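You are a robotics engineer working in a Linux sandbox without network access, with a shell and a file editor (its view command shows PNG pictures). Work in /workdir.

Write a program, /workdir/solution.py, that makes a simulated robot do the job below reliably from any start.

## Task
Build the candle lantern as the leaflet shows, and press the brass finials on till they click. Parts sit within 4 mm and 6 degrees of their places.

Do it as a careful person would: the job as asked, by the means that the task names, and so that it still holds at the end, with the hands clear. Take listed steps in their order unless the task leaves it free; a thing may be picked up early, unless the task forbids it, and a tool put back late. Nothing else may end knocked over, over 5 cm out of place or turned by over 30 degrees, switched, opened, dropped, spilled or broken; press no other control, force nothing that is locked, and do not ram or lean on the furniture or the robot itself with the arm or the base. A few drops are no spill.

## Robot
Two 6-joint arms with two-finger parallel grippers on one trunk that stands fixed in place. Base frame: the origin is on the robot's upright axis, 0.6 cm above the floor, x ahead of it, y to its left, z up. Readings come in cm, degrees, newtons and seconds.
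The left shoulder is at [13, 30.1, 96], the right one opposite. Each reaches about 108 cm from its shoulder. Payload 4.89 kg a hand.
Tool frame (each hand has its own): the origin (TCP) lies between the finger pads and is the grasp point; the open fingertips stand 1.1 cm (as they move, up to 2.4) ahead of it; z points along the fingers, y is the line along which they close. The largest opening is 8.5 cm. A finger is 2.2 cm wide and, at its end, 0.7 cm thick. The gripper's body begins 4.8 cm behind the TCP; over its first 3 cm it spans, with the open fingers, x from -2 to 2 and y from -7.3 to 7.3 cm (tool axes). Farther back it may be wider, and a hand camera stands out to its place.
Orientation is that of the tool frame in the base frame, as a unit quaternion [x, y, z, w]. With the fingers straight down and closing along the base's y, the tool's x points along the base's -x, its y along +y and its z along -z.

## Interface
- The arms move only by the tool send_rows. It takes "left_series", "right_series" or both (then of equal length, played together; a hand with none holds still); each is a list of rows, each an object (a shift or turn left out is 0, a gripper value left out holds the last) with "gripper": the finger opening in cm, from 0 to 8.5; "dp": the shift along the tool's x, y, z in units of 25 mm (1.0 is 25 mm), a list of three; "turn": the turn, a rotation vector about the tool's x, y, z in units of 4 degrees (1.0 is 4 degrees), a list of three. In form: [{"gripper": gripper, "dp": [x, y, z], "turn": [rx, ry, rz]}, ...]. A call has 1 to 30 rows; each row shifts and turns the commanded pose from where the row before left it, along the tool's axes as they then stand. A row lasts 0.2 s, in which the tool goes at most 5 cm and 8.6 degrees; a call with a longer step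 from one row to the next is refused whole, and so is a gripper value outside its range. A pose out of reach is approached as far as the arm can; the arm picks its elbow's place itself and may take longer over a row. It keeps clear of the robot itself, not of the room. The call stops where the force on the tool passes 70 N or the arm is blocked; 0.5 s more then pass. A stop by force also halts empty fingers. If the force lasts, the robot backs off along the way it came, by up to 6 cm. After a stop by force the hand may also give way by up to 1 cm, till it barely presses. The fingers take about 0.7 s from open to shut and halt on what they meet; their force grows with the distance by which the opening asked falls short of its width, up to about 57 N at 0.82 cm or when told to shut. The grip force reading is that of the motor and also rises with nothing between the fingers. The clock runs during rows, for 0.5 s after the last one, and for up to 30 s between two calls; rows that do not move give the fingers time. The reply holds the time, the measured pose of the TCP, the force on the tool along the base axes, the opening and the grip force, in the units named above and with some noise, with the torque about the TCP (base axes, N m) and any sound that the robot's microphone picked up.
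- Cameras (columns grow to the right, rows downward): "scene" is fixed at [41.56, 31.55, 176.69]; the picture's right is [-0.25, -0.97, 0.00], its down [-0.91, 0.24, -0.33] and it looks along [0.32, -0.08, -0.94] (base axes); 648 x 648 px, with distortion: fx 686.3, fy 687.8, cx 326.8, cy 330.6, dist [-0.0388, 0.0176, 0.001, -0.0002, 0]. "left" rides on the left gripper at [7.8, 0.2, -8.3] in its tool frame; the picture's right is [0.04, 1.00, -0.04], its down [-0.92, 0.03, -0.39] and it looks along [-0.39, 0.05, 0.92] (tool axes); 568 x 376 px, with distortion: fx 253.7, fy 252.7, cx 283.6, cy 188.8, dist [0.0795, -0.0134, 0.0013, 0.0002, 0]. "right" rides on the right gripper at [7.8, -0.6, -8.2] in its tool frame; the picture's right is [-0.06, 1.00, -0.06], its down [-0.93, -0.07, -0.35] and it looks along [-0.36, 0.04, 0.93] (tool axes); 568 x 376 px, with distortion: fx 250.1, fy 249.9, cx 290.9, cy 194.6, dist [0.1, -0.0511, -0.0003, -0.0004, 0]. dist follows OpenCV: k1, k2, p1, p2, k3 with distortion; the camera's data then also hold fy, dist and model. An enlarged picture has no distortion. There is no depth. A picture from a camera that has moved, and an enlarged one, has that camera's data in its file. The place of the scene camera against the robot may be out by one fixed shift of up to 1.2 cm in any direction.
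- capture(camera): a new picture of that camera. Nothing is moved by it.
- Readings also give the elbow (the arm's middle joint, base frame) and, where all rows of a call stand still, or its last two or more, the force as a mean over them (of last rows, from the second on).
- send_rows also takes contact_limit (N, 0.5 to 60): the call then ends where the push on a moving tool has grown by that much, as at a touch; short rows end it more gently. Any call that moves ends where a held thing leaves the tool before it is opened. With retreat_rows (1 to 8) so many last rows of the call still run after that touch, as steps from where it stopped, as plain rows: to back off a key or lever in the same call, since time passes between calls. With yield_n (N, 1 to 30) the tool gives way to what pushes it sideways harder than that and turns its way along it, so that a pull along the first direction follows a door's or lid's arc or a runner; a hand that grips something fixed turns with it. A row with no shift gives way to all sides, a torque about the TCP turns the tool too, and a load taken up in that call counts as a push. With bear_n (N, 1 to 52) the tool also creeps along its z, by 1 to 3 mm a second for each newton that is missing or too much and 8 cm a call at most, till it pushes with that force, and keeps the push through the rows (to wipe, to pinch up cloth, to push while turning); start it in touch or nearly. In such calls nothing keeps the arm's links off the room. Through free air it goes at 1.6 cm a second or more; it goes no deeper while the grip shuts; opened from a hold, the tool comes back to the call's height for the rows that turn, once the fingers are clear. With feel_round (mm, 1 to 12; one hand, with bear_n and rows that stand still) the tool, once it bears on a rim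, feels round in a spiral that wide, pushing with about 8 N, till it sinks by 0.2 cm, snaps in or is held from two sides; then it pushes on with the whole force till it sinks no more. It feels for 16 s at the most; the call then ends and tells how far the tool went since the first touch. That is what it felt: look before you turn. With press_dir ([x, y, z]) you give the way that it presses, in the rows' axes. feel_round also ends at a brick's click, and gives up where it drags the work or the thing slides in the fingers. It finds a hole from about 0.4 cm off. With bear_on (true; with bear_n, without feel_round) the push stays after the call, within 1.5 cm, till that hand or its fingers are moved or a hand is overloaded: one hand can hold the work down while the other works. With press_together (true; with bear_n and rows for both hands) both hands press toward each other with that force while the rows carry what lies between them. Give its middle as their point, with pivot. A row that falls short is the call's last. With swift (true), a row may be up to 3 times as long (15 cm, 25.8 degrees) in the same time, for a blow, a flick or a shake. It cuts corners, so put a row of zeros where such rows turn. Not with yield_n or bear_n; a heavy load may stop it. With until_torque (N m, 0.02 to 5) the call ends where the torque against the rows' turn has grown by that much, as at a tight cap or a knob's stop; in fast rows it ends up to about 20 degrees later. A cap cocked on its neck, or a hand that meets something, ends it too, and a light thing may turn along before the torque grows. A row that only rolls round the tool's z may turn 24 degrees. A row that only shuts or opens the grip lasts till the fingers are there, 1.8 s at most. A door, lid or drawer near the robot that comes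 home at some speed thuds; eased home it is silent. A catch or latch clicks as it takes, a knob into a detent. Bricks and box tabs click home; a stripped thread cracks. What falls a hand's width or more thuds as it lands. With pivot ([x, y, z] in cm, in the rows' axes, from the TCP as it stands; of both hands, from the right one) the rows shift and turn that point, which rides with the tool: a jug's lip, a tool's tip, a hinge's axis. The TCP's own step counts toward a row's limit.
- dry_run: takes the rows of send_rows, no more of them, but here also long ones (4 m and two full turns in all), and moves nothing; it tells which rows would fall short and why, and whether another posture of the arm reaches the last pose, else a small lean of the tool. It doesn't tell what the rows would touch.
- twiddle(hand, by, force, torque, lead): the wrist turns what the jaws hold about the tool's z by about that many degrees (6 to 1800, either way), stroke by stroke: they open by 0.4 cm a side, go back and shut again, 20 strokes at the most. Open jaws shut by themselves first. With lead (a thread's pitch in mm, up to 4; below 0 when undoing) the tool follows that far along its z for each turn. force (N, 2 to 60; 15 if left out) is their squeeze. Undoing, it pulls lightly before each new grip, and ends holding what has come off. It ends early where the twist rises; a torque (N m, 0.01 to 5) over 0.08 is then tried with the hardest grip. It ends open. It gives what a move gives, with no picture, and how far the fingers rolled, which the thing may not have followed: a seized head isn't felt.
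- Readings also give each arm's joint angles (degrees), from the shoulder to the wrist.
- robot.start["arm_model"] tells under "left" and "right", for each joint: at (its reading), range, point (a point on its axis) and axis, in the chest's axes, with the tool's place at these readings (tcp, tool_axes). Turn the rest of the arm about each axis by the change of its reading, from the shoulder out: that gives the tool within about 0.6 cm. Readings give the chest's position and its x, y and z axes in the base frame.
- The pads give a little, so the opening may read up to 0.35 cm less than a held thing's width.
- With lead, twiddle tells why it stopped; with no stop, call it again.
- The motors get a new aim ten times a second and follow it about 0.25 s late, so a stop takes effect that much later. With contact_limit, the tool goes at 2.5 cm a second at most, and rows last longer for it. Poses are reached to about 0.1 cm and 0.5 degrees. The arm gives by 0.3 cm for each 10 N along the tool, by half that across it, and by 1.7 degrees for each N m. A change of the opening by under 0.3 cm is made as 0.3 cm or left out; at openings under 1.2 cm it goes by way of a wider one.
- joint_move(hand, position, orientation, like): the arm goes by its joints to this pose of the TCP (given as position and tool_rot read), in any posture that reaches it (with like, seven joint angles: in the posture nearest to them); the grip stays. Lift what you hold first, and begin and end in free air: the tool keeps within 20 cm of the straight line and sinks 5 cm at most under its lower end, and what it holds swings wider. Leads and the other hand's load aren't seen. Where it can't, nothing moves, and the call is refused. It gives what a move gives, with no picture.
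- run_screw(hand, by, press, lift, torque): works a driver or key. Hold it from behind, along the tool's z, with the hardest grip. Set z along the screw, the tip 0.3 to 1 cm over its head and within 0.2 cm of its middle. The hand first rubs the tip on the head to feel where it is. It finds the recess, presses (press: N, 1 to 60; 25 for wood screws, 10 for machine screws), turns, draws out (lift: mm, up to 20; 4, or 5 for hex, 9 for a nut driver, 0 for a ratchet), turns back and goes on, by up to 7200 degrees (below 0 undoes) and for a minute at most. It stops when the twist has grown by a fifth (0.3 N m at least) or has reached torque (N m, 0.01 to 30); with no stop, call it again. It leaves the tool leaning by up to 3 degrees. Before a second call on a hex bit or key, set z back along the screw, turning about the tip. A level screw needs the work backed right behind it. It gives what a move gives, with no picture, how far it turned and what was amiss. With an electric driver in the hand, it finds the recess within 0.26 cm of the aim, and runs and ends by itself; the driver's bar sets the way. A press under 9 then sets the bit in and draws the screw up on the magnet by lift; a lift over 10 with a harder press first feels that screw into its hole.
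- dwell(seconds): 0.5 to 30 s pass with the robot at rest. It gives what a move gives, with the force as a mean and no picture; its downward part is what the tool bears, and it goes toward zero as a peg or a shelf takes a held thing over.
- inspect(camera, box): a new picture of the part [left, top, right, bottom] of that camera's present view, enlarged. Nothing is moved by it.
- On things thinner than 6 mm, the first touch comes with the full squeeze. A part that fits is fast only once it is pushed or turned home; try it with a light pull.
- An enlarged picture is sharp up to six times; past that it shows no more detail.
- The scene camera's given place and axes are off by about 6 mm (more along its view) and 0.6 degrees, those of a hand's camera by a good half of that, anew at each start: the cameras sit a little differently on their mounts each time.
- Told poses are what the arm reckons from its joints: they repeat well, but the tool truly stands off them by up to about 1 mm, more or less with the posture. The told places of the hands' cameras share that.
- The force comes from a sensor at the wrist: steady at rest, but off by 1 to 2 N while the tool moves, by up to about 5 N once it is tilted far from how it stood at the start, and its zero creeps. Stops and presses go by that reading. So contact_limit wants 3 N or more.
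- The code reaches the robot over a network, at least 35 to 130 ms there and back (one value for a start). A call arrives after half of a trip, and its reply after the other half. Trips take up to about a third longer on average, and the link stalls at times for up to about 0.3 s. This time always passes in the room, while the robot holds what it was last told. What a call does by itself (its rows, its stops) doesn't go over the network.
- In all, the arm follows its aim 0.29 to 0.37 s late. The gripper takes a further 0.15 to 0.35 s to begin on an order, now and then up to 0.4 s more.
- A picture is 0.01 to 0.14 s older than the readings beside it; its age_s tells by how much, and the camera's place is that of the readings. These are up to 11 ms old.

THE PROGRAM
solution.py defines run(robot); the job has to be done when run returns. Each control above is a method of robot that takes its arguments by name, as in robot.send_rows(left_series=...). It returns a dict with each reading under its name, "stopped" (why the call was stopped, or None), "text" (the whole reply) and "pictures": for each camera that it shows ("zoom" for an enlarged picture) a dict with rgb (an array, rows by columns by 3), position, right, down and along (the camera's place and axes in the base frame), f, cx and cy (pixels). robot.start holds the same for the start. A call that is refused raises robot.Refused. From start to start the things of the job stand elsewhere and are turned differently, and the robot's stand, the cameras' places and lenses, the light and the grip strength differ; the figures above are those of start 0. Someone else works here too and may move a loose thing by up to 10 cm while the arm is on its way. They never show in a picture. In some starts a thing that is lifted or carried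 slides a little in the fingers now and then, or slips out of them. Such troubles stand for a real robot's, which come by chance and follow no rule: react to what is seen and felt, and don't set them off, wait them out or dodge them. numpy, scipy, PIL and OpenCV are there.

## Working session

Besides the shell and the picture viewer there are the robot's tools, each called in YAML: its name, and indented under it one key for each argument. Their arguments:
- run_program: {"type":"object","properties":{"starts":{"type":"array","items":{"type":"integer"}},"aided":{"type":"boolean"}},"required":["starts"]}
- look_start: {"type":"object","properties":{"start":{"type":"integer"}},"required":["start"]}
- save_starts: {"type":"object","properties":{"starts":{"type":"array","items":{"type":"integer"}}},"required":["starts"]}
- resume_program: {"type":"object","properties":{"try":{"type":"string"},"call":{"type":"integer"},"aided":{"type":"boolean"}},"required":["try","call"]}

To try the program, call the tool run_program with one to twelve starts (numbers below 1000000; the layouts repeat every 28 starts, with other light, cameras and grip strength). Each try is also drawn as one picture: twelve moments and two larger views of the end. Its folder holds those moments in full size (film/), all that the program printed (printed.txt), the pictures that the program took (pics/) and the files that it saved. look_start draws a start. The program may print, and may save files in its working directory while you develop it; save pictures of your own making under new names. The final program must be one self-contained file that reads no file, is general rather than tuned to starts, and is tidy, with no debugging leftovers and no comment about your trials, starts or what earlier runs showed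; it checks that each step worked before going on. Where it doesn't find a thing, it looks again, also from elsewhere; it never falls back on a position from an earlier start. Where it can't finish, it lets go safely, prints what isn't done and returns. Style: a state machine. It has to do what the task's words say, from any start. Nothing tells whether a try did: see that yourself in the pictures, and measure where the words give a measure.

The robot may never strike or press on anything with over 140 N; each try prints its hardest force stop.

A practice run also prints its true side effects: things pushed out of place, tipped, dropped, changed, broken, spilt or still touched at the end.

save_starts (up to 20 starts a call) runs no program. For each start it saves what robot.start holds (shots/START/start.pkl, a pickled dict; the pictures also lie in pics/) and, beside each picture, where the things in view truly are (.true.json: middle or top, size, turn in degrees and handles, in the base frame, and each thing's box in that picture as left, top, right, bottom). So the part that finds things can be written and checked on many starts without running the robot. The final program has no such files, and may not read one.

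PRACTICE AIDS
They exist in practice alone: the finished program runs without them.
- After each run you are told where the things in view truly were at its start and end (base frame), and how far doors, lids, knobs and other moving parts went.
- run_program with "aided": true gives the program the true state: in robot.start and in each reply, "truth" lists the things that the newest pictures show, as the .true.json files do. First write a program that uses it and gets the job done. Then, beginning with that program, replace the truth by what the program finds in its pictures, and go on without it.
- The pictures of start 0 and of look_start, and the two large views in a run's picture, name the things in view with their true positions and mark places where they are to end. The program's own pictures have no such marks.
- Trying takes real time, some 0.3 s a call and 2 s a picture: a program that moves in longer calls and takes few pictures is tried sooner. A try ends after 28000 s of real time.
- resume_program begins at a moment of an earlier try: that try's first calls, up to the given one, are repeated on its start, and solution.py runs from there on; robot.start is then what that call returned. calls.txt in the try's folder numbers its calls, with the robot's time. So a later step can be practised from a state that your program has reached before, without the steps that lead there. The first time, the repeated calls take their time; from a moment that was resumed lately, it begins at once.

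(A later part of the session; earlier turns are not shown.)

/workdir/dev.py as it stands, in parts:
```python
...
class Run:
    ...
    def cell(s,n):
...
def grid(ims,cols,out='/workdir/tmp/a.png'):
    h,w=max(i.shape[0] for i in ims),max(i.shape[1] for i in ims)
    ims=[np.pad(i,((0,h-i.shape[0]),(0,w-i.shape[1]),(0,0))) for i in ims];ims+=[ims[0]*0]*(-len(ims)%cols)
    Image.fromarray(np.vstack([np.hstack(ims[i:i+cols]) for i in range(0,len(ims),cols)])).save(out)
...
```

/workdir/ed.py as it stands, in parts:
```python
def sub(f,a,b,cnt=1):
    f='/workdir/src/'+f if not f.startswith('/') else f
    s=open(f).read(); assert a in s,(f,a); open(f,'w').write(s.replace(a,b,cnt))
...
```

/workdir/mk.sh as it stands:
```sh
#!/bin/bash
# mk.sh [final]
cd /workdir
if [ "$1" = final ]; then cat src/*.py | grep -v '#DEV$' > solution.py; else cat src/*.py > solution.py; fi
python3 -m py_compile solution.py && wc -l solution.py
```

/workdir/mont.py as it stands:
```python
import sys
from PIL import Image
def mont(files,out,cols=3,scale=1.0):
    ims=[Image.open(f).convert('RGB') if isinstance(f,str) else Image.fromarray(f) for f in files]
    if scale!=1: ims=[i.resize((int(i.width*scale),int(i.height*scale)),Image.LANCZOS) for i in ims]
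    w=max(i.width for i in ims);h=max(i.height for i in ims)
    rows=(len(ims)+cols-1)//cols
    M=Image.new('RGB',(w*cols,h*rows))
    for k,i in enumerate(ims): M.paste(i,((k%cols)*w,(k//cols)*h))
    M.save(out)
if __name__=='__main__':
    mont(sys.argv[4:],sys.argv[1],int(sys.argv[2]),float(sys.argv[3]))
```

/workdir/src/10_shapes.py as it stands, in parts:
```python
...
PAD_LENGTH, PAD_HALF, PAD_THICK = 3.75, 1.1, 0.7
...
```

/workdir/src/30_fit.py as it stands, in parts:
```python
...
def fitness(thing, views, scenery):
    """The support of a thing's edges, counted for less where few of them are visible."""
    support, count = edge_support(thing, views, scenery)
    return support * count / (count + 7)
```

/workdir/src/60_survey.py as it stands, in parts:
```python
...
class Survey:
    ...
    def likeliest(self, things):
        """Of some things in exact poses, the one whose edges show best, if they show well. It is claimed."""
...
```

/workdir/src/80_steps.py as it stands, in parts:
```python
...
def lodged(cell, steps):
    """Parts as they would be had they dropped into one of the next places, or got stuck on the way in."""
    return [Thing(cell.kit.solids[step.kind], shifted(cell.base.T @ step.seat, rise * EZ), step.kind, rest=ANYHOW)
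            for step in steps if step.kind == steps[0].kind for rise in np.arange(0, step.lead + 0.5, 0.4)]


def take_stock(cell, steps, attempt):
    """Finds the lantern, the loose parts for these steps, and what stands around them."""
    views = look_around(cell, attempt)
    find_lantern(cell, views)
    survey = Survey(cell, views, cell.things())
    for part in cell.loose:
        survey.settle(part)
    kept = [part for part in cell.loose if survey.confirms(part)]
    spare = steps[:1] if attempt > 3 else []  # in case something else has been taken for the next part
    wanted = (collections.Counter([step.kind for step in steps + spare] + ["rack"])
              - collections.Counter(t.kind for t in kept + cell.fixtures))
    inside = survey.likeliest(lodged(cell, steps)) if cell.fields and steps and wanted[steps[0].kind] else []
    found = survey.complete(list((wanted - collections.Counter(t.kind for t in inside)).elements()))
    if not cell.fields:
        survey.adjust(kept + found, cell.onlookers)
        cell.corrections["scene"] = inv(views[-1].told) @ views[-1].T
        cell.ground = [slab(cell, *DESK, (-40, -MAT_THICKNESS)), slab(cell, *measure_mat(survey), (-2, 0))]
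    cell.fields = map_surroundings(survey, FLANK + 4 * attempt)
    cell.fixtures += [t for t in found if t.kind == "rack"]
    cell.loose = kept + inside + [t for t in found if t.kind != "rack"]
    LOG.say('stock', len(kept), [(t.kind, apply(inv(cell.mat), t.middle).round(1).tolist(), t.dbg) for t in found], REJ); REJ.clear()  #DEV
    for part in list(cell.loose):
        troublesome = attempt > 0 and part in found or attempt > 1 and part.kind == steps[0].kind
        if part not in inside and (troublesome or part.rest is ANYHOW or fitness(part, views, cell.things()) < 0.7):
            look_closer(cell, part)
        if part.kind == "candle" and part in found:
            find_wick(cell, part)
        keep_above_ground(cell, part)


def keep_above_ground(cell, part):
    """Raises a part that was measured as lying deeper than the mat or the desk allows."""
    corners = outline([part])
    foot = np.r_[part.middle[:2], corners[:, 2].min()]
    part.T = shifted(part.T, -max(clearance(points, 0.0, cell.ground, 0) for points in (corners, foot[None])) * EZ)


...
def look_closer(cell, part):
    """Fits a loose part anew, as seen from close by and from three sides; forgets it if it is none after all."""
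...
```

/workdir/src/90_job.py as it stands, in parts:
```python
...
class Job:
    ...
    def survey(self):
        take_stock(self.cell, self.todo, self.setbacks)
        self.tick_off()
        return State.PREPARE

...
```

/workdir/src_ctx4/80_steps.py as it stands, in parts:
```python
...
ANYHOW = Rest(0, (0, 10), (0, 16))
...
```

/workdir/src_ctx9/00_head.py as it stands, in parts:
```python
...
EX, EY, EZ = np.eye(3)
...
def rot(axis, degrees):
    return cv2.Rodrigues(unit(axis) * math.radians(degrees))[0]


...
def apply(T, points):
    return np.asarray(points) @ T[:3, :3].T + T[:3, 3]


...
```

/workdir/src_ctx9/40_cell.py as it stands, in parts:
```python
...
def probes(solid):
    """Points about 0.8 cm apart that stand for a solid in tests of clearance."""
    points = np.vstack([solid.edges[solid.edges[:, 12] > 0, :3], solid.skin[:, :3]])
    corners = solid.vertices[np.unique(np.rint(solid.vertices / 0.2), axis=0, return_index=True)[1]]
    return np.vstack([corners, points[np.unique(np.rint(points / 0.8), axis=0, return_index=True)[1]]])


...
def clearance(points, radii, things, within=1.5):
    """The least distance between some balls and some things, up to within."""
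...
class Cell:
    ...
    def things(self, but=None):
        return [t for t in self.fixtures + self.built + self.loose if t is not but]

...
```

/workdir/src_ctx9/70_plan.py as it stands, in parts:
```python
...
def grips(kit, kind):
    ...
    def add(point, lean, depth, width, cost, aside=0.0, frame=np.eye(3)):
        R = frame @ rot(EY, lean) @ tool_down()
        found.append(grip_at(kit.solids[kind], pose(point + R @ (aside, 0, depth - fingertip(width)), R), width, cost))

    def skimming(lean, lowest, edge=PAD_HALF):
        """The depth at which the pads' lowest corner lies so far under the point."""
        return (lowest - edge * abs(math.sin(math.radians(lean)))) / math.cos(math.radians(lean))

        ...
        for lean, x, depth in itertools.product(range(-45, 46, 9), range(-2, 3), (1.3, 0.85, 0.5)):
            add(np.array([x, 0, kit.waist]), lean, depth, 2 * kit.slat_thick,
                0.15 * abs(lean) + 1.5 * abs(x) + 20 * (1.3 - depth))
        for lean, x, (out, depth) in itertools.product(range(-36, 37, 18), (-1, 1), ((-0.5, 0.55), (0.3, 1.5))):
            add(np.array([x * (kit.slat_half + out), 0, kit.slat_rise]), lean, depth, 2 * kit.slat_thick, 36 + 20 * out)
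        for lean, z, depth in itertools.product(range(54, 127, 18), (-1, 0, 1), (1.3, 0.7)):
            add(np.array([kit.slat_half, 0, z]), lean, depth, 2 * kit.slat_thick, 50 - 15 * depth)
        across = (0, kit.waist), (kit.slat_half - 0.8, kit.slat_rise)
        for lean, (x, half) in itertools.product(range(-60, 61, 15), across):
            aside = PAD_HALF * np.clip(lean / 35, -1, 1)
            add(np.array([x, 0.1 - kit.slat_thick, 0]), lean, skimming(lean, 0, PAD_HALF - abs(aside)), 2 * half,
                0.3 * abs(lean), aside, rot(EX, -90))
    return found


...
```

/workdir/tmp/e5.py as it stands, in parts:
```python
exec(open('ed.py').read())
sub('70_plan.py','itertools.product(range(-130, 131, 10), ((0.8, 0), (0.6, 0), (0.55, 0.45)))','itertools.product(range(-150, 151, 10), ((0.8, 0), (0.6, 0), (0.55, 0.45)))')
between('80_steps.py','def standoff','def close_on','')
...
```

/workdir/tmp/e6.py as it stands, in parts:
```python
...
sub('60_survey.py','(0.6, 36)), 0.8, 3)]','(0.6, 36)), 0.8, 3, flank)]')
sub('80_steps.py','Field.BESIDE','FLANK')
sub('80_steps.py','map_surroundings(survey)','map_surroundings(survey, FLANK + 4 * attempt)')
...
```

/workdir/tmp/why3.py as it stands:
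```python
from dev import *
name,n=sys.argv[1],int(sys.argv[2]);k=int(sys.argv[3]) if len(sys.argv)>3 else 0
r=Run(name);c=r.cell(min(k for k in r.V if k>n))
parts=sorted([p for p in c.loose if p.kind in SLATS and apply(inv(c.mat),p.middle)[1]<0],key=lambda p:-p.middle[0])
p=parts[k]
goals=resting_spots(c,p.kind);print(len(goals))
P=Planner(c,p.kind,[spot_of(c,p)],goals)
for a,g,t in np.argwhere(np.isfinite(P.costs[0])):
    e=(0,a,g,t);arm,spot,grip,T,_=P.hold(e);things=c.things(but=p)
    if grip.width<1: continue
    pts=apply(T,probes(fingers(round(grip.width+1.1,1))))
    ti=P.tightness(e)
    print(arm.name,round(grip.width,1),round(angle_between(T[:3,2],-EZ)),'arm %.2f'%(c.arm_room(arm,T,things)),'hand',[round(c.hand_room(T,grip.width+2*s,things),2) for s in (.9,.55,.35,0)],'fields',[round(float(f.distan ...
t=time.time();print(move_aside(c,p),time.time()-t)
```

View /workdir/tmp/a.png

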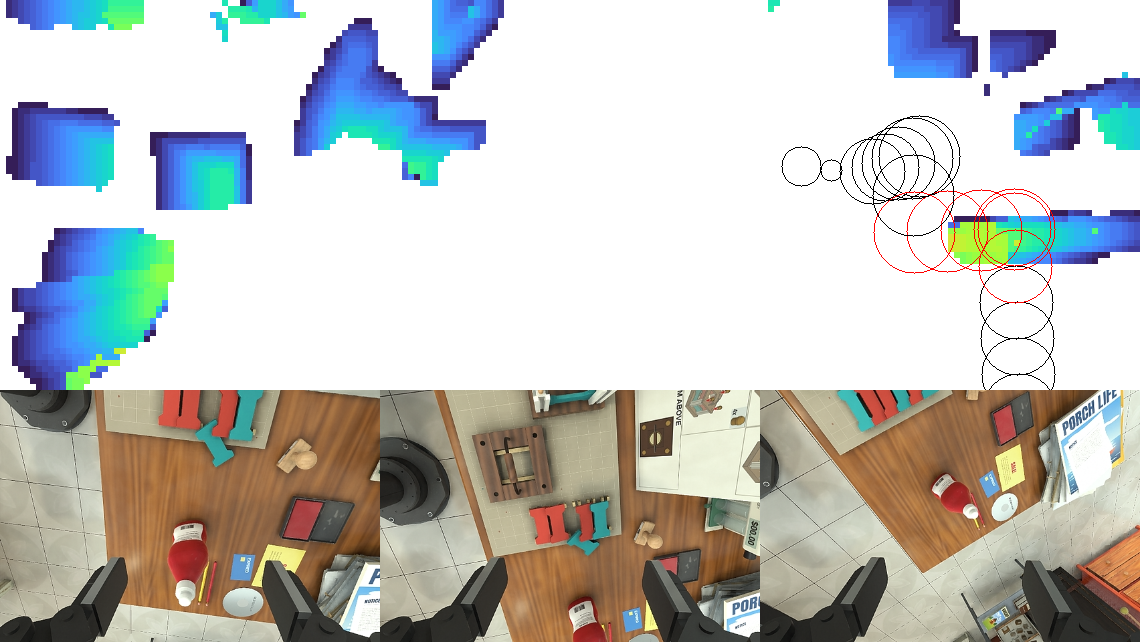

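```bash
cd /workdir && cat > tmp/e.py <<'EOF'
exec(open('ed.py').read())
sub('70_plan.py', '''        for lean, (x, half) in itertools.product(range(-60, 61, 15), across):
            aside = PAD_HALF * np.clip(lean / 35, -1, 1)
            add(np.array([x, 0.1 - kit.slat_thick, 0]), lean, skimming(lean, 0, PAD_HALF - abs(aside)), 2 * half,
                0.3 * abs(lean), aside, rot(EX, -90))
''', '''        for lean, (x, half), (short, cost) in itertools.product(range(-60, 61, 15), across, ((0.1, 0), (0.25, 40))):
            aside = PAD_HALF * np.clip(lean / 35, -1, 1)
            add(np.array([x, short - kit.slat_thick, 0]), lean, skimming(lean, 0, PAD_HALF - abs(aside)), 2 * half,
                cost + 0.3 * abs(lean), aside, rot(EX, -90))
''')
sub('80_steps.py', '''    spare = steps[:1] if attempt > 3 else []  # in case something else has been taken for the next part
    wanted = (collections.Counter([step.kind for step in steps + spare] + ["rack"])
              - collections.Counter(t.kind for t in kept + cell.fixtures))
    inside = survey.likeliest(lodged(cell, steps)) if cell.fields and steps and wanted[steps[0].kind] else []
''', '''    kinds = [step.kind for step in steps]
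    spare = kinds[:1] if attempt > 3 else []  # in case something else has been taken for the next part
    wanted = collections.Counter(kinds + spare + ["rack"]) - collections.Counter(t.kind for t in kept + cell.fixtures)
    inside = survey.likeliest(lodged(cell, steps)) if cell.fields and steps and wanted[kinds[0]] else []
''')
sub('80_steps.py', '''    for part in list(cell.loose):
        troublesome = attempt > 0 and part in found or attempt > 1 and part.kind == steps[0].kind
        if part not in inside and (troublesome or part.rest is ANYHOW or fitness(part, views, cell.things()) < 0.7):
            look_closer(cell, part)
''', '''    doubtful = [part for part in cell.loose if is_doubtful(cell, part, views)]
    for part in list(cell.loose):
        troublesome = attempt > 0 and part in found or attempt > bool(found) and part.kind in kinds[:1]
        if part not in inside and (troublesome or part in doubtful):
            look_closer(cell, part)
''')
sub('80_steps.py', '''def keep_above_ground(''', '''def is_doubtful(cell, part, views):
    """Whether a loose part lies askew, shows badly, or seems to reach into another."""
    others = [other for other in cell.loose if other is not part]
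    return (part.rest is ANYHOW or fitness(part, views, cell.things()) < 0.7
            or clearance(apply(part.T, probes(part.solid)), 0.0, others) < -0.12)


def keep_above_ground(''')
EOF
python3 tmp/e.py; ./mk.sh; ./py tmp/why3.py 035_start141 174 | cut -c1-200 | grep -v "right" | head -30; cat > tmp/v.py <<'EOF'
from dev import *
for d in sorted(glob.glob('runs/03[2-5]_*')):
    r=Run(d[5:]);b=next(int(l.split()[0]) for l in open(d+'/log.txt') if ' stock ' in l)
    ks=[k for k in r.V if k>b]
    if not ks: continue
    c=r.cell(min(ks))
    print(d,[(p.kind,round(x,2)) for p in c.loose if (x:=clearance(apply(p.T,probes(p.solid)),0.,[o for o in c.loose if o is not p]))<0])
EOF
./py tmp/v.py
```

```text
2783 solution.py
126
left 2.8 60 arm -5.23 hand [-0.27, -0.23, -0.2, -0.23] fields [1.49, 17.15] inf False
left 2.8 60 arm -5.08 hand [-0.15, -0.2, -0.23, -0.23] fields [1.64, 17.14] inf False
left 4.4 45 arm 1.12 hand [-0.12, -0.25, -0.27, -0.22] fields [0.32, 17.62] inf False
left 4.4 45 arm 1.27 hand [0.03, -0.1, -0.16, -0.26] fields [0.47, 17.61] 27.9 True
left 2.8 60 arm -5.23 hand [-0.27, -0.23, -0.21, -0.23] fields [1.49, 17.15] inf False
left 2.8 60 arm -5.08 hand [-0.15, -0.2, -0.23, -0.23] fields [1.64, 17.14] inf False
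left 4.4 60 arm -3.54 hand [-0.19, -0.28, -0.27, -0.26] fields [0.28, 18.4] inf False
left 4.4 60 arm -3.45 hand [-0.04, -0.14, -0.19, -0.26] fields [0.43, 18.39] inf False
[Hold(arm=<dev.Arm object at 0x7f739f781d30>, spot=Spot(T=array([[ -0.007,   0.07 ,  -0.998,  89.936],
       [ -1.   ,  -0.008,   0.007, -10.787],
       [ -0.008,   0.998,   0.07 ,  78.77 ],
       [  0.   ,   0.   ,   0.   ,   1.   ]]), lead=1.7, cost=0.0, part=<dev.Thing object at 0x7f739f9313d0>), grip=Grip(T=array([[-0.707,  0.   , -0.707,  4.246],
       [ 0.707,  0.   , -0.707,  2.276],
       [ 0.   , -1.   , -0.   ,  0.   ],
       [ 0.   ,  0.   ,  0.   ,  1.   ]]), width=np.float64(4.366013175138312), back=np.float64(1.6906725168780263), cost=53.5), T=array([[ 0.044, -0.998, -0.054, 90.125],
       [-0.713,  0.007, -0.701, -6.561],
       [ 0.7  ,  0.07 , -0.711, 81.074],
       [ 0.   ,  0.   ,  0.   ,  1.   ]]), opening=np.float64(6.166013175138312)), Hold(arm=<dev.Arm object at 0x7f739f781d30>, spot=Spot(T=array([[-0.   , -0.866, -0.5  , 87.504],
       [ 0.   , -0.5  ,  0.866,  1.119],
       [-1.   ,  0.   ,  0.   , 81.142],
       [ 0.   ,  0.   ,  0.   ,  1.   ]]), lead=1.5, cost=np.int64(29), part=None), grip=Grip(T=array([[-0.707,  0.   , -0.707,  4.246],
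       [ 0.707,  0.   , -0.707,  2.276],
       [ 0.   , -1.   , -0.   ,  0.   ],
       [ 0.   ,  0.   ,  0.   ,  1.   ]]), width=np.float64(4.366013175138312), back=np.float64(1.6906725168780263), cost=53.5), T=array([[-0.612, -0.5  ,  0.612, 85.533],
       [-0.354,  0.866,  0.354, -0.019],
       [-0.707,  0.   , -0.707, 85.388],
       [ 0.   ,  0.   ,  0.   ,  1.   ]]), opening=np.float64(6.166013175138312))] 0.9911973476409912
runs/032_start126 []
runs/032_start143 []
runs/032_start144 []
runs/032_start28 []
runs/032_start41 []
runs/033_start118 []
runs/033_start28 []
runs/033_start41 []
runs/033_start62 []
runs/033_start64 []
runs/033_start88 []
runs/034_start100 []
runs/034_start113 [('teal', -0.22), ('red', -0.18), ('teal', -0.28), ('teal', -0.16), ('red', -0.28), ('red', -0.28)]
runs/034_start28 []
runs/034_start38 []
runs/034_start40 []
runs/035_start101 []
runs/035_start141 [('red', -0.27), ('teal', -0.16), ('teal', -0.27), ('teal', -0.18), ('red', -0.22), ('red', -0.23)]
runs/035_start66 []
runs/035_start70 []
runs/035_start71 []
```

```bash
cd /workdir && ./mk.sh final && python3 tmp/lint.py solution.py | grep -v "in top"; grep -n "LOG\|REJ\|dbg\|pickle\|open(" solution.py
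```

```text
2726 solution.py
unused globals {'run'}
unused methods []
unused attrs set()
long []
```

run_program:
  starts: [141,169,197,93]

```text
start 141: the program ran to its end; ended at 2424 s after 976 calls; force stops 0; side effects: none; picture: runs/036_start141/film.png
truly, at the start (base frame, cm): grooved post middle [90.7, 47.1, 83.5], turned -91.0 degrees; grooved post middle [90.5, 41.3, 83.5], turned -91.0 degrees; grooved post middle [84.4, 47.2, 83.5], turned -91.0 degrees; grooved post middle [84.3, 41.4, 83.5], turned -91.0 degrees; teal slat middle [90.0, -10.7, 78.8], turned -91.0 degrees; teal slat middle [83.5, -10.6, 78.8], turned -91.0 degrees; teal slat middle [73.5, -10.4, 78.0], turned -91.0 degrees; teal slat middle [76.2, 44.5, 78.9], turned -91.0 degrees; red slat middle [86.8, -10.7, 78.8], turned -91.0 degrees; red slat middle [80.2, -10.6, 78.8], turned -91.0 degrees; red slat middle [77.0, -10.5, 79.0], turned -91.0 degrees; red slat middle [72.4, 44.5, 78.0], turned -91.0 degrees; pillar candle middle [66.8, 34.5, 80.6], turned -123.0 degrees; lantern top middle [74.1, 3.4, 81.3], turned -91.0 degrees; brass finial middle [80.6, 38.0, 77.8], turned 80.0 degrees; brass finial middle [74.8, 27.9, 77.8], turned -42.0 degrees
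truly, at the end (base frame, cm): grooved post middle [81.5, 23.2, 83.7], turned -91.0 degrees; grooved post middle [81.3, 13.2, 83.7], turned -91.0 degrees; grooved post middle [91.4, 13.0, 83.7], turned 179.0 degrees; grooved post middle [91.6, 23.1, 83.7], turned -91.0 degrees; teal slat middle [81.4, 18.2, 81.4], turned -91.0 degrees; teal slat middle [86.5, 23.2, 81.4], turned -1.0 degrees; teal slat middle [86.4, 13.1, 81.4], turned -1.0 degrees; teal slat middle [91.5, 18.1, 81.4], turned 89.0 degrees; red slat middle [86.4, 13.1, 85.8], turned -1.0 degrees; red slat middle [91.5, 18.0, 85.8], turned 89.0 degrees; red slat middle [86.5, 23.1, 85.8], turned -1.0 degrees; red slat middle [81.4, 18.2, 85.8], turned 89.0 degrees; pillar candle middle [86.4, 18.1, 82.9], turned -128.0 degrees; lantern top middle [86.5, 18.1, 91.6], turned -91.0 degrees; brass finial middle [81.5, 23.2, 90.3], turned 29.0 degrees; brass finial middle [81.3, 13.2, 90.3], turned -53.0 degrees
nudge: there is no way to bring a teal slat to its place
nudge: there is no way to bring a teal slat to its place
nudge: there is no way to bring a teal slat to its place
pick: the teal slat is not where it was
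carry: the part slipped out of the fingers
carry: the part slipped out of the fingers
The lantern is built, and all four finials clicked.

start 169: the program ran to its end; ended at 1433 s after 672 calls; force stops 0; side effects: none; picture: runs/036_start169/film.png
truly, at the start (base frame, cm): grooved post middle [90.6, 47.2, 83.5], turned -90.0 degrees; grooved post middle [90.5, 41.3, 83.5], turned -90.0 degrees; grooved post middle [84.3, 47.2, 83.5], turned -91.0 degrees; grooved post middle [84.3, 41.4, 83.5], turned -91.0 degrees; teal slat middle [92.2, -10.6, 79.0], turned -91.0 degrees; teal slat middle [83.8, -10.6, 79.1], turned -90.0 degrees; teal slat middle [76.1, -9.9, 80.1], turned -90.0 degrees; teal slat middle [76.2, 44.4, 78.9], turned -91.0 degrees; red slat middle [88.8, -10.6, 79.0], turned -91.0 degrees; red slat middle [81.2, -10.4, 79.2], turned -81.0 degrees; red slat middle [79.0, -11.1, 79.5], turned -76.0 degrees; red slat middle [72.5, 44.6, 78.0], turned -91.0 degrees; pillar candle middle [66.8, 34.5, 80.6], turned -123.0 degrees; lantern top middle [74.1, 3.5, 81.3], turned -91.0 degrees; brass finial middle [80.8, 38.1, 77.8], turned 83.0 degrees; brass finial middle [74.8, 27.8, 77.8], turned -7.0 degrees
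truly, at the end (base frame, cm): grooved post middle [81.4, 23.3, 83.7], turned 180.0 degrees; grooved post middle [91.5, 23.2, 83.7], turned -90.0 degrees; grooved post middle [81.3, 13.2, 83.7], turned 179.0 degrees; grooved post middle [91.3, 13.1, 83.7], turned -91.0 degrees; teal slat middle [86.4, 23.3, 81.4], turned 179.0 degrees; teal slat middle [81.4, 18.3, 81.4], turned 89.0 degrees; teal slat middle [91.4, 18.1, 81.4], turned -91.0 degrees; teal slat middle [86.3, 13.2, 81.4], turned 179.0 degrees; red slat middle [91.4, 18.2, 85.8], turned -91.0 degrees; red slat middle [81.4, 18.2, 85.8], turned -91.0 degrees; red slat middle [86.5, 23.2, 85.8], turned -1.0 degrees; red slat middle [86.3, 13.1, 85.8], turned 179.0 degrees; pillar candle middle [86.4, 18.3, 82.9], turned -134.0 degrees; lantern top middle [86.4, 18.2, 91.6], turned -91.0 degrees; brass finial middle [81.4, 23.3, 90.3], turned -25.0 degrees; brass finial middle [81.3, 13.2, 90.3], turned -71.0 degrees
nudge: there is no way to bring a teal slat to its place
pick: the fingers did not close on the teal slat
carry: the part slipped out of the fingers
pick: the finial is not where it was
carry: the part slipped out of the fingers
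The lantern is built, and all four finials clicked.

start 197: the program ran to its end; ended at 2298 s after 949 calls; force stops 0; side effects: none; picture: runs/036_start197/film.png
truly, at the start (base frame, cm): grooved post middle [90.6, 47.2, 83.5], turned -91.0 degrees; grooved post middle [90.5, 41.4, 83.5], turned -92.0 degrees; grooved post middle [84.3, 47.3, 83.5], turned -91.0 degrees; grooved post middle [84.3, 41.5, 83.5], turned -90.0 degrees; teal slat middle [90.1, -10.7, 78.8], turned -91.0 degrees; teal slat middle [83.5, -10.6, 78.8], turned -91.0 degrees; teal slat middle [73.5, -10.4, 78.0], turned -91.0 degrees; teal slat middle [78.0, 44.4, 79.0], turned -91.0 degrees; red slat middle [86.8, -10.6, 78.8], turned -91.0 degrees; red slat middle [80.2, -10.5, 78.8], turned -91.0 degrees; red slat middle [77.0, -10.5, 79.0], turned -91.0 degrees; red slat middle [74.7, 44.5, 79.0], turned -91.0 degrees; pillar candle middle [66.8, 34.6, 80.6], turned -123.0 degrees; lantern top middle [74.1, 3.4, 81.3], turned -91.0 degrees; brass finial middle [80.7, 37.6, 77.9], turned 84.0 degrees; brass finial middle [74.8, 27.9, 77.8], turned -43.0 degrees
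truly, at the end (base frame, cm): grooved post middle [81.2, 14.0, 83.7], turned -93.0 degrees; grooved post middle [81.7, 24.0, 83.7], turned -93.0 degrees; grooved post middle [91.2, 13.4, 83.7], turned 177.0 degrees; grooved post middle [91.8, 23.4, 83.7], turned -93.0 degrees; teal slat middle [86.8, 23.7, 81.4], turned 177.0 degrees; teal slat middle [81.5, 19.0, 81.4], turned 86.0 degrees; teal slat middle [86.2, 13.6, 81.4], turned -3.0 degrees; teal slat middle [91.5, 18.3, 81.4], turned 86.0 degrees; red slat middle [86.2, 13.6, 85.8], turned -3.0 degrees; red slat middle [86.7, 23.7, 85.8], turned 176.0 degrees; red slat middle [81.5, 19.0, 85.8], turned -93.0 degrees; red slat middle [91.5, 18.4, 85.8], turned 86.0 degrees; pillar candle middle [86.6, 18.7, 82.9], turned -127.0 degrees; lantern top middle [86.5, 18.7, 91.6], turned -94.0 degrees; brass finial middle [81.7, 24.0, 90.3], turned -13.0 degrees; brass finial middle [81.2, 14.0, 90.3], turned 4.0 degrees
nudge: there is no way to bring a post to its place
nudge: there is no way to bring a teal slat to its place
carry: the part slipped out of the fingers
carry: the part slipped out of the fingers
put: the finial did not go in
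put: the finial did not go in
put: the finial did not go in
The lantern is built, and all four finials clicked.

start 93: the program ran to its end; ended at 812 s after 413 calls; force stops 0; side effects: none; picture: runs/036_start93/film.png
truly, at the start (base frame, cm): grooved post middle [96.5, 38.5, 84.8], turned 80.0 degrees; grooved post middle [95.4, 32.6, 84.8], turned 80.0 degrees; grooved post middle [90.1, 39.6, 84.8], turned 80.0 degrees; grooved post middle [89.0, 33.7, 84.8], turned 80.0 degrees; teal slat middle [88.2, -20.8, 80.2], turned 80.0 degrees; teal slat middle [78.2, -19.0, 80.2], turned -100.0 degrees; teal slat middle [74.8, -18.3, 80.2], turned 80.0 degrees; teal slat middle [83.2, 37.9, 80.2], turned -100.0 degrees; red slat middle [83.4, -20.2, 80.2], turned 81.0 degrees; red slat middle [81.5, -19.6, 80.2], turned -100.0 degrees; red slat middle [69.9, -17.3, 80.2], turned 75.0 degrees; red slat middle [79.8, 38.5, 80.2], turned 80.0 degrees; pillar candle middle [72.7, 23.3, 81.9], turned 123.0 degrees; lantern top middle [73.1, -4.6, 82.6], turned 177.0 degrees; brass finial middle [97.3, 26.6, 79.0], turned 116.0 degrees; brass finial middle [78.7, 23.2, 79.0], turned 32.0 degrees
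truly, at the end (base frame, cm): grooved post middle [78.0, 15.7, 85.0], turned 88.0 degrees; grooved post middle [88.4, 15.3, 85.0], turned 89.0 degrees; grooved post middle [77.6, 5.3, 85.0], turned -2.0 degrees; grooved post middle [88.0, 4.9, 85.0], turned 88.0 degrees; teal slat middle [77.8, 10.5, 82.6], turned -92.0 degrees; teal slat middle [83.1, 15.4, 82.6], turned -2.0 degrees; teal slat middle [82.8, 5.1, 82.6], turned 178.0 degrees; teal slat middle [88.2, 10.0, 82.6], turned 88.0 degrees; red slat middle [83.1, 15.5, 87.2], turned 178.0 degrees; red slat middle [77.7, 10.4, 87.2], turned -92.0 degrees; red slat middle [82.7, 5.0, 87.2], turned 178.0 degrees; red slat middle [88.1, 10.1, 87.2], turned -93.0 degrees; pillar candle middle [83.0, 10.4, 84.3], turned 101.0 degrees; lantern top middle [83.0, 10.3, 93.2], turned 88.0 degrees; brass finial middle [77.6, 5.3, 91.9], turned 82.0 degrees; brass finial middle [78.0, 15.7, 91.9], turned 172.0 degrees
The lantern is built, and all four finials clicked.
```

```bash
cd /workdir && ls runs/036_start197 runs/036_start197/pics | head -20; grep -n "feel_round" runs/036_start197/calls.txt | cut -c1-220; sed -n '770,800p' runs/036_start197/calls.txt | cut -c1-200
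```

```text
runs/036_start197:
calls.txt
film
film.png
pics
printed.txt
solution.py

runs/036_start197/pics:
000_left.json
000_left.png
000_right.json
000_right.png
000_scene.json
000_scene.png
001_zoom.json
001_zoom.png
005_zoom.json
005_zoom.png
006_zoom.json
770 1930.4 s send_rows
771 1933.7 s send_rows
772 1935.0 s send_rows
773 1936.9 s send_rows
774 1937.0 s inspect
775 1937.1 s inspect
776 1939.8 s send_rows
777 1943.4 s send_rows
778 1943.5 s inspect
779 1945.0 s send_rows
780 1947.2 s send_rows
781 1948.7 s send_rows
782 1950.2 s send_rows
783 1953.8 s send_rows
784 1954.0 s inspect
785 1954.0 s inspect
786 1956.2 s send_rows
787 1958.3 s send_rows
788 1959.6 s send_rows
789 1961.1 s send_rows
790 1961.2 s inspect
791 1961.3 s inspect
792 1968.2 s send_rows
793 1968.3 s inspect
794 1969.4 s send_rows
795 1971.5 s send_rows
796 1973.0 s send_rows
797 1974.5 s send_rows
798 1981.5 s send_rows
799 1986.0 s send_rows
800 1986.3 s inspect
```

```bash
cd /workdir && awk '$1>=790 {printf "%s:%s(%.0f) ", $1, substr($4,1,1), $2-t; } {t=$2}' runs/036_start197/calls.txt | fold -w 200
```

```text
790:i(0) 791:i(0) 792:s(7) 793:i(0) 794:s(1) 795:s(2) 796:s(2) 797:s(2) 798:s(7) 799:s(4) 800:i(0) 801:i(0) 802:s(2) 803:s(1) 804:s(1) 805:s(2) 806:i(0) 807:i(0) 808:s(7) 809:i(0) 810:i(0) 811:s(2) 81
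2:s(1) 813:s(2) 814:s(2) 815:s(16) 816:s(1) 817:i(0) 818:s(1) 819:s(2) 820:s(2) 821:s(2) 822:s(7) 823:i(0) 824:i(0) 825:s(2) 826:s(2) 827:s(1) 828:s(2) 829:i(0) 830:i(0) 831:s(5) 832:i(0) 833:i(0) 834
:s(2) 835:s(1) 836:s(2) 837:s(2) 838:s(6) 839:s(7) 840:i(0) 841:s(1) 842:s(2) 843:s(2) 844:s(2) 845:s(7) 846:s(3) 847:i(0) 848:i(0) 849:s(2) 850:s(2) 851:s(1) 852:s(1) 853:i(0) 854:i(0) 855:s(7) 856:i
(0) 857:i(0) 858:s(2) 859:s(1) 860:s(2) 861:s(2) 862:s(7) 863:s(5) 864:i(0) 865:s(1) 866:s(2) 867:s(2) 868:s(2) 869:s(7) 870:s(2) 871:i(0) 872:i(0) 873:s(1) 874:s(1) 875:s(1) 876:i(0) 877:i(0) 878:i(0
) 879:s(4) 880:i(0) 881:i(0) 882:s(1) 883:s(2) 884:s(1) 885:s(8) 886:s(4) 887:i(0) 888:i(0) 889:s(1) 890:s(1) 891:s(1) 892:s(8) 893:s(3) 894:s(3) 895:s(2) 896:s(8) 897:s(4) 898:i(0) 899:s(2) 900:s(2) 
901:i(0) 902:s(2) 903:i(0) 904:s(2) 905:i(0) 906:s(3) 907:i(0) 908:s(6) 909:s(5) 910:i(0) 911:s(7) 912:s(1) 913:i(0) 914:s(3) 915:i(0) 916:i(0) 917:i(0) 918:s(14) 919:i(0) 920:s(4) 921:i(0) 922:s(4) 9
23:i(0) 924:s(8) 925:s(6) 926:i(0) 927:s(1) 928:s(2) 929:s(2) 930:s(2) 931:s(7) 932:i(0) 933:i(0) 934:s(2) 935:s(2) 936:s(1) 937:s(2) 938:i(0) 939:i(0) 940:s(4) 941:s(3) 942:i(0) 943:i(0) 944:s(2) 945
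:s(1) 946:s(2) 947:s(2) 948:s(2) 949:s(3) 
```

```bash
cd /workdir && cat > tmp/pv.py <<'EOF'
from dev import *
d=sys.argv[1];ims=[]
for n in sys.argv[2:]:
    im=np.array(Image.open(glob.glob(f'runs/{d}/pics/{int(n):03d}_*.png')[0]).convert('RGB'));k=min(430/im.shape[1],290/im.shape[0])
    im=cv2.resize(im,None,fx=k,fy=k,interpolation=cv2.INTER_AREA);cv2.putText(im,n,(5,20),0,0.6,(255,255,0),2);ims.append(im)
grid(ims,3)
EOF
./py tmp/pv.py 036_start197 864 871 872 880 881 887 888 898 926
```

```text
Traceback (most recent call last):
  File "/workdir/tmp/pv.py", line 4, in <module>
    im=np.array(Image.open(glob.glob(f'runs/{d}/pics/{int(n):03d}_*.png')[0]).convert('RGB'));k=min(430/im.shape[1],290/im.shape[0])
                           ~~~~~~~~~~~~~~~~~~~~~~~~~~~~~~~~~~~~~~~~~~~~~~^^^
IndexError: list index out of range
```

```bash
cd /workdir && ls runs/036_start197/pics/*.png | sed 's/.*\///; s/_zoom.png//' | tail -50 | tr '\n' ' '
```

```text
844 849 850 852 859 860 865 866 868 869 876 883 884 889 890 892 893 900 907 908 913 914 916 917 924 931 932 936 937 938 940 941 948 949 959 962 964 966 968 971 974 976 977 978 980 982 984 988 994 995 
```

```bash
cd /workdir && cat > tmp/pv.py <<'EOF'
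from dev import *
d=sys.argv[1];ims=[]
M=dict(zip([l.split()[0] for l in open(f'runs/{d}/calls.txt') if 'inspect' in l],sorted(glob.glob(f'runs/{d}/pics/*_zoom.png'),key=lambda f:int(os.path.basename(f).split('_')[0]))))
for n in sys.argv[2:]:
    im=np.array(Image.open(M[n]).convert('RGB'));k=min(430/im.shape[1],290/im.shape[0])
    im=cv2.resize(im,None,fx=k,fy=k,interpolation=cv2.INTER_AREA);cv2.putText(im,n,(5,20),0,0.6,(255,255,0),2);ims.append(im)
grid(ims,3)
EOF
./py tmp/pv.py 036_start197 864 871 872 880 881 887 888 898 926
```

```text
(no output)
```

View /workdir/tmp/a.png

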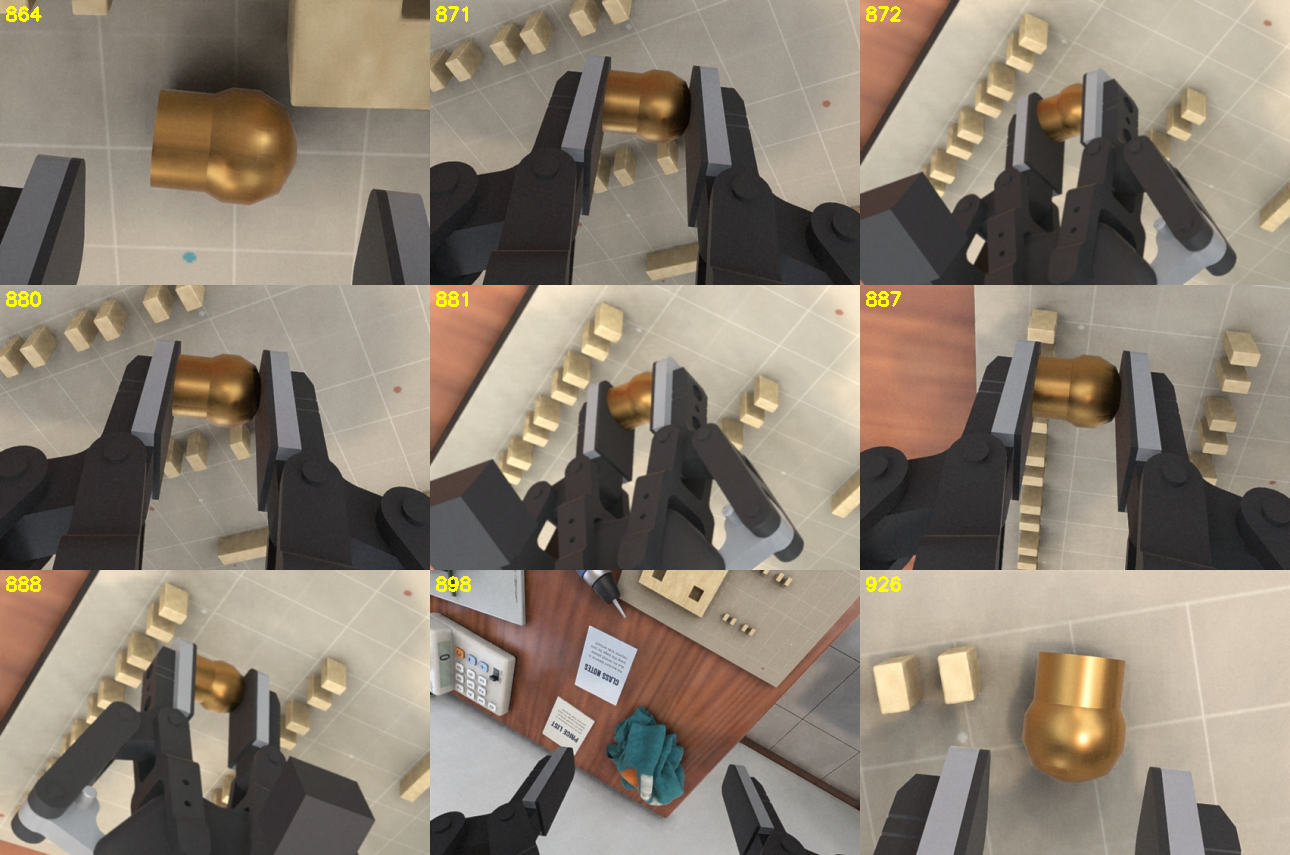

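run_program:
  starts: [18,19,20,21,22]

```text
start 18: the program ran to its end; ended at 807 s after 418 calls; force stops 0; side effects: none; picture: runs/037_start18/film.png
truly, at the start (base frame, cm): grooved post middle [89.0, 54.1, 84.0], turned 92.0 degrees; grooved post middle [89.2, 48.2, 84.0], turned -3.0 degrees; grooved post middle [82.6, 53.9, 84.0], turned -1.0 degrees; grooved post middle [82.8, 47.9, 84.0], turned -84.0 degrees; teal slat middle [93.5, -5.3, 79.4], turned 92.0 degrees; teal slat middle [90.2, -5.4, 79.4], turned -88.0 degrees; teal slat middle [73.7, 49.3, 79.4], turned 104.0 degrees; teal slat middle [76.2, 50.7, 79.4], turned 92.0 degrees; red slat middle [86.8, -5.5, 79.4], turned -88.0 degrees; red slat middle [83.4, -5.6, 79.4], turned 92.0 degrees; red slat middle [80.0, -5.7, 79.4], turned 92.0 degrees; red slat middle [75.6, -6.8, 79.4], turned 76.0 degrees; pillar candle middle [68.4, 40.1, 81.0], turned -116.0 degrees; lantern top middle [73.8, 7.4, 81.7], turned 174.0 degrees; brass finial middle [94.0, 46.1, 78.2], turned 12.0 degrees; brass finial middle [81.5, 36.5, 78.2], turned -33.0 degrees
truly, at the end (base frame, cm): grooved post middle [80.8, 29.2, 84.2], turned 2.0 degrees; grooved post middle [91.4, 19.1, 84.2], turned 2.0 degrees; grooved post middle [81.1, 18.8, 84.2], turned -88.0 degrees; grooved post middle [91.1, 29.5, 84.2], turned -88.0 degrees; teal slat middle [80.9, 24.0, 81.8], turned -89.0 degrees; teal slat middle [85.9, 29.3, 81.8], turned 2.0 degrees; teal slat middle [86.2, 18.9, 81.8], turned 2.0 degrees; teal slat middle [91.3, 24.3, 81.8], turned -89.0 degrees; red slat middle [80.9, 24.0, 86.3], turned -88.0 degrees; red slat middle [86.0, 29.3, 86.3], turned -179.0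 degrees; red slat middle [91.3, 24.3, 86.3], turned 91.0 degrees; red slat middle [86.2, 18.9, 86.3], turned -179.0 degrees; pillar candle middle [86.1, 24.2, 83.4], turned -129.0 degrees; lantern top middle [86.1, 24.1, 92.3], turned 92.0 degrees; brass finial middle [81.1, 18.8, 91.0], turned 147.0 degrees; brass finial middle [91.1, 29.5, 91.0], turned 113.0 degrees
The lantern is built, and all four finials clicked.

start 19: the program ran to its end; ended at 1079 s after 526 calls; force stops 0; side effects: none; picture: runs/037_start19/film.png
truly, at the start (base frame, cm): grooved post middle [76.6, 71.7, 83.6], turned 101.0 degrees; grooved post middle [77.7, 66.0, 83.6], turned -167.0 degrees; grooved post middle [70.5, 70.5, 83.6], turned 101.0 degrees; grooved post middle [71.6, 64.8, 83.6], turned 101.0 degrees; teal slat middle [80.3, 13.6, 79.2], turned 101.0 degrees; teal slat middle [64.8, 66.5, 79.2], turned -79.0 degrees; teal slat middle [71.7, 13.0, 79.2], turned 119.0 degrees; teal slat middle [61.6, 65.9, 79.2], turned -79.0 degrees; red slat middle [86.7, 14.8, 79.2], turned 101.0 degrees; red slat middle [89.9, 15.5, 79.2], turned 100.0 degrees; red slat middle [77.1, 13.0, 79.2], turned 101.0 degrees; red slat middle [83.5, 14.2, 79.2], turned 101.0 degrees; pillar candle middle [62.4, 52.3, 80.7], turned 90.0 degrees; lantern top middle [67.7, 25.0, 81.4], turned 111.0 degrees; brass finial middle [75.0, 76.2, 78.0], turned -39.0 degrees; brass finial middle [71.1, 52.1, 78.0], turned -103.0 degrees
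truly, at the end (base frame, cm): grooved post middle [72.6, 46.6, 83.8], turned 101.0 degrees; grooved post middle [82.4, 48.5, 83.8], turned -169.0 degrees; grooved post middle [74.5, 36.7, 83.8], turned 101.0 degrees; grooved post middle [84.4, 38.7, 83.8], turned 101.0 degrees; teal slat middle [73.6, 41.7, 81.5], turned 101.0 degrees; teal slat middle [79.5, 37.7, 81.5], turned -169.0 degrees; teal slat middle [83.4, 43.6, 81.5], turned 101.0 degrees; teal slat middle [77.5, 47.6, 81.5], turned -169.0 degrees; red slat middle [77.5, 47.5, 85.9], turned -169.0 degrees; red slat middle [73.5, 41.6, 85.9], turned 101.0 degrees; red slat middle [83.4, 43.6, 85.9], turned 101.0 degrees; red slat middle [79.5, 37.7, 85.9], turned -169.0 degrees; pillar candle middle [78.5, 42.6, 83.1], turned 74.0 degrees; lantern top middle [78.4, 42.7, 91.7], turned 101.0 degrees; brass finial middle [84.4, 38.7, 90.4], turned -70.0 degrees; brass finial middle [82.4, 48.5, 90.4], turned 123.0 degrees
check: the finial is not seen in its place
nudge: there is no way to bring a finial to its place
The lantern is built, and all four finials clicked.

start 20: the program ran to its end; ended at 1151 s after 546 calls; force stops 0; side effects: none; picture: runs/037_start20/film.png
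truly, at the start (base frame, cm): grooved post middle [97.3, 42.9, 83.4], turned 84.0 degrees; grooved post middle [96.6, 37.0, 83.4], turned -10.0 degrees; grooved post middle [90.9, 43.6, 83.4], turned 173.0 degrees; grooved post middle [90.2, 37.7, 83.4], turned -93.0 degrees; teal slat middle [89.7, -16.1, 78.9], turned 84.0 degrees; teal slat middle [86.3, -15.7, 78.9], turned 84.0 degrees; teal slat middle [76.3, -14.6, 78.9], turned 84.0 degrees; teal slat middle [79.6, -15.0, 78.9], turned -96.0 degrees; red slat middle [93.1, -16.5, 78.9], turned 84.0 degrees; red slat middle [83.0, -15.4, 78.9], turned 84.0 degrees; red slat middle [84.1, 41.4, 78.9], turned -96.0 degrees; red slat middle [80.7, 41.8, 78.9], turned 84.0 degrees; pillar candle middle [76.0, 41.5, 80.5], turned 90.0 degrees; lantern top middle [76.8, -0.6, 81.2], turned 76.0 degrees; brass finial middle [89.9, 49.9, 77.6], turned -85.0 degrees; brass finial middle [79.1, 25.2, 77.6], turned 140.0 degrees
truly, at the end (base frame, cm): grooved post middle [80.5, 19.3, 83.6], turned 91.0 degrees; grooved post middle [91.1, 9.2, 83.6], turned 1.0 degrees; grooved post middle [80.7, 8.9, 83.6], turned 91.0 degrees; grooved post middle [90.8, 19.5, 83.6], turned -88.0 degrees; teal slat middle [80.6, 14.1, 81.2], turned 92.0 degrees; teal slat middle [85.7, 19.4, 81.2], turned -178.0 degrees; teal slat middle [90.9, 14.3, 81.2], turned 91.0 degrees; teal slat middle [85.9, 9.1, 81.2], turned 2.0 degrees; red slat middle [80.6, 14.1, 85.8], turned 91.0 degrees; red slat middle [85.7, 19.4, 85.8], turned -179.0 degrees; red slat middle [85.9, 9.0, 85.8], turned -179.0 degrees; red slat middle [91.0, 14.3, 85.8], turned -89.0 degrees; pillar candle middle [85.8, 14.2, 82.9], turned 62.0 degrees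; lantern top middle [85.8, 14.2, 91.7], turned 91.0 degrees; brass finial middle [91.1, 9.2, 90.4], turned 142.0 degrees; brass finial middle [80.5, 19.3, 90.4], turned -155.0 degrees
pick: the part slipped out of the fingers
pick: the part slipped out of the fingers
The lantern is built, and all four finials clicked.

start 21: the program ran to its end; ended at 868 s after 416 calls; force stops 0; side effects: none; picture: runs/037_start21/film.png
truly, at the start (base frame, cm): grooved post middle [97.1, 23.7, 84.4], turned 75.0 degrees; grooved post middle [95.7, 18.3, 84.4], turned 75.0 degrees; grooved post middle [91.2, 25.3, 84.4], turned 75.0 degrees; grooved post middle [89.8, 19.9, 84.4], turned 165.0 degrees; teal slat middle [84.9, -31.1, 80.1], turned 75.0 degrees; teal slat middle [78.8, 26.0, 80.1], turned -114.0 degrees; teal slat middle [72.6, -27.8, 80.1], turned 75.0 degrees; teal slat middle [84.6, 24.2, 80.1], turned 75.0 degrees; red slat middle [82.1, -28.5, 80.1], turned 70.0 degrees; red slat middle [75.6, -28.6, 80.1], turned 75.0 degrees; red slat middle [69.5, -26.9, 80.1], turned 75.0 degrees; red slat middle [78.7, -29.4, 80.1], turned -105.0 degrees; pillar candle middle [90.0, 11.3, 81.7], turned 118.0 degrees; lantern top middle [70.2, -13.5, 82.3], turned 74.0 degrees; brass finial middle [87.0, 16.3, 79.0], turned 80.0 degrees; brass finial middle [74.7, 5.6, 79.0], turned -140.0 degrees
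truly, at the end (base frame, cm): grooved post middle [83.0, 3.5, 84.6], turned 75.0 degrees; grooved post middle [92.4, 1.0, 84.6], turned 75.0 degrees; grooved post middle [80.5, -5.9, 84.6], turned -15.0 degrees; grooved post middle [89.9, -8.4, 84.6], turned 165.0 degrees; teal slat middle [87.8, 2.3, 82.4], turned 165.0 degrees; teal slat middle [91.2, -3.7, 82.4], turned -105.0 degrees; teal slat middle [81.8, -1.2, 82.4], turned -105.0 degrees; teal slat middle [85.2, -7.2, 82.4], turned -15.0 degrees; red slat middle [91.2, -3.7, 86.7], turned -105.0 degrees; red slat middle [87.7, 2.3, 86.7], turned 165.0 degrees; red slat middle [85.2, -7.2, 86.7], turned 165.0 degrees; red slat middle [81.8, -1.1, 86.7], turned 75.0 degrees; pillar candle middle [86.4, -2.5, 83.9], turned 109.0 degrees; lantern top middle [86.4, -2.5, 92.3], turned -105.0 degrees; brass finial middle [80.5, -5.9, 91.0], turned 143.0 degrees; brass finial middle [89.9, -8.4, 91.0], turned -128.0 degrees
The lantern is built, and all four finials clicked.

start 22: the program ran to its end; ended at 1008 s after 473 calls; force stops 0; side effects: none; picture: runs/037_start22/film.png
truly, at the start (base frame, cm): grooved post middle [99.4, 42.1, 84.0], turned -10.0 degrees; grooved post middle [98.3, 36.3, 84.0], turned 80.0 degrees; grooved post middle [93.1, 43.2, 84.0], turned -105.0 degrees; grooved post middle [92.1, 37.4, 84.0], turned 80.0 degrees; teal slat middle [78.4, -13.4, 79.5], turned 80.0 degrees; teal slat middle [91.4, -15.8, 79.5], turned -100.0 degrees; teal slat middle [72.5, -13.4, 79.5], turned 93.0 degrees; teal slat middle [83.1, 42.0, 79.5], turned -100.0 degrees; red slat middle [84.9, -14.6, 79.5], turned 80.0 degrees; red slat middle [87.9, 39.7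, 79.5], turned -101.0 degrees; red slat middle [86.9, -14.7, 79.5], turned -102.0 degrees; red slat middle [81.7, -14.0, 79.5], turned 80.0 degrees; pillar candle middle [73.9, 36.7, 81.1], turned -160.0 degrees; lantern top middle [73.7, 1.5, 81.8], turned -134.0 degrees; brass finial middle [98.8, 27.3, 78.3], turned -159.0 degrees; brass finial middle [87.8, 25.8, 78.3], turned 142.0 degrees
truly, at the end (base frame, cm): grooved post middle [81.0, 19.2, 84.2], turned 5.0 degrees; grooved post middle [81.9, 9.1, 84.2], turned 95.0 degrees; grooved post middle [92.0, 10.0, 84.2], turned -175.0 degrees; grooved post middle [91.1, 20.1, 84.2], turned 95.0 degrees; teal slat middle [86.0, 19.7, 81.8], turned -175.0 degrees; teal slat middle [81.4, 14.2, 81.8], turned -85.0 degrees; teal slat middle [91.6, 15.0, 81.8], turned 95.0 degrees; teal slat middle [86.9, 9.5, 81.8], turned -175.0 degrees; red slat middle [86.1, 19.6, 86.3], turned -175.0 degrees; red slat middle [91.5, 15.0, 86.3], turned 95.0 degrees; red slat middle [81.4, 14.1, 86.3], turned -85.0 degrees; red slat middle [86.9, 9.5, 86.3], turned -175.0 degrees; pillar candle middle [86.4, 14.6, 83.4], turned -173.0 degrees; lantern top middle [86.5, 14.6, 92.1], turned 95.0 degrees; brass finial middle [92.0, 10.0, 90.8], turned -106.0 degrees; brass finial middle [81.0, 19.2, 90.8], turned 132.0 degrees
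The lantern is built, and all four finials clicked.
```

```bash
cd /workdir && cmp solution.py runs/037_start22/solution.py && ls runs/037_start18/film && cat > tmp/endv.py <<'EOF'
from dev import *
ims=[]
for d in sys.argv[1:]:
    Z=sorted(glob.glob(f'runs/{d}/pics/*_zoom.png'),key=lambda f:int(os.path.basename(f).split('_')[0]))
    sq=[f for f in Z[:20] if Image.open(f).size[0]==Image.open(f).size[1]]
    film=np.array(Image.open(f'runs/{d}/film.png').convert('RGB'))
    for im in (np.array(Image.open(sq[1]).convert('RGB')),np.array(Image.open(Z[-1]).convert('RGB')),np.array(Image.open(Z[-2]).convert('RGB'))):
        k=min(450/im.shape[1],300/im.shape[0]);im=cv2.resize(im,None,fx=k,fy=k,interpolation=cv2.INTER_AREA);cv2.putText(im,d[9:],(5,20),0,0.6,(255,255,0),2);ims.append(im)
grid(ims,3)
EOF
./py tmp/endv.py 037_start18 037_start19 037_start20 037_start21 037_start22
```

```text
00_0s.png
01_31s.png
02_55s.png
03_129s.png
04_160s.png
05_206s.png
06_262s.png
07_332s.png
08_411s.png
09_543s.png
10_676s.png
11_807s.png
```

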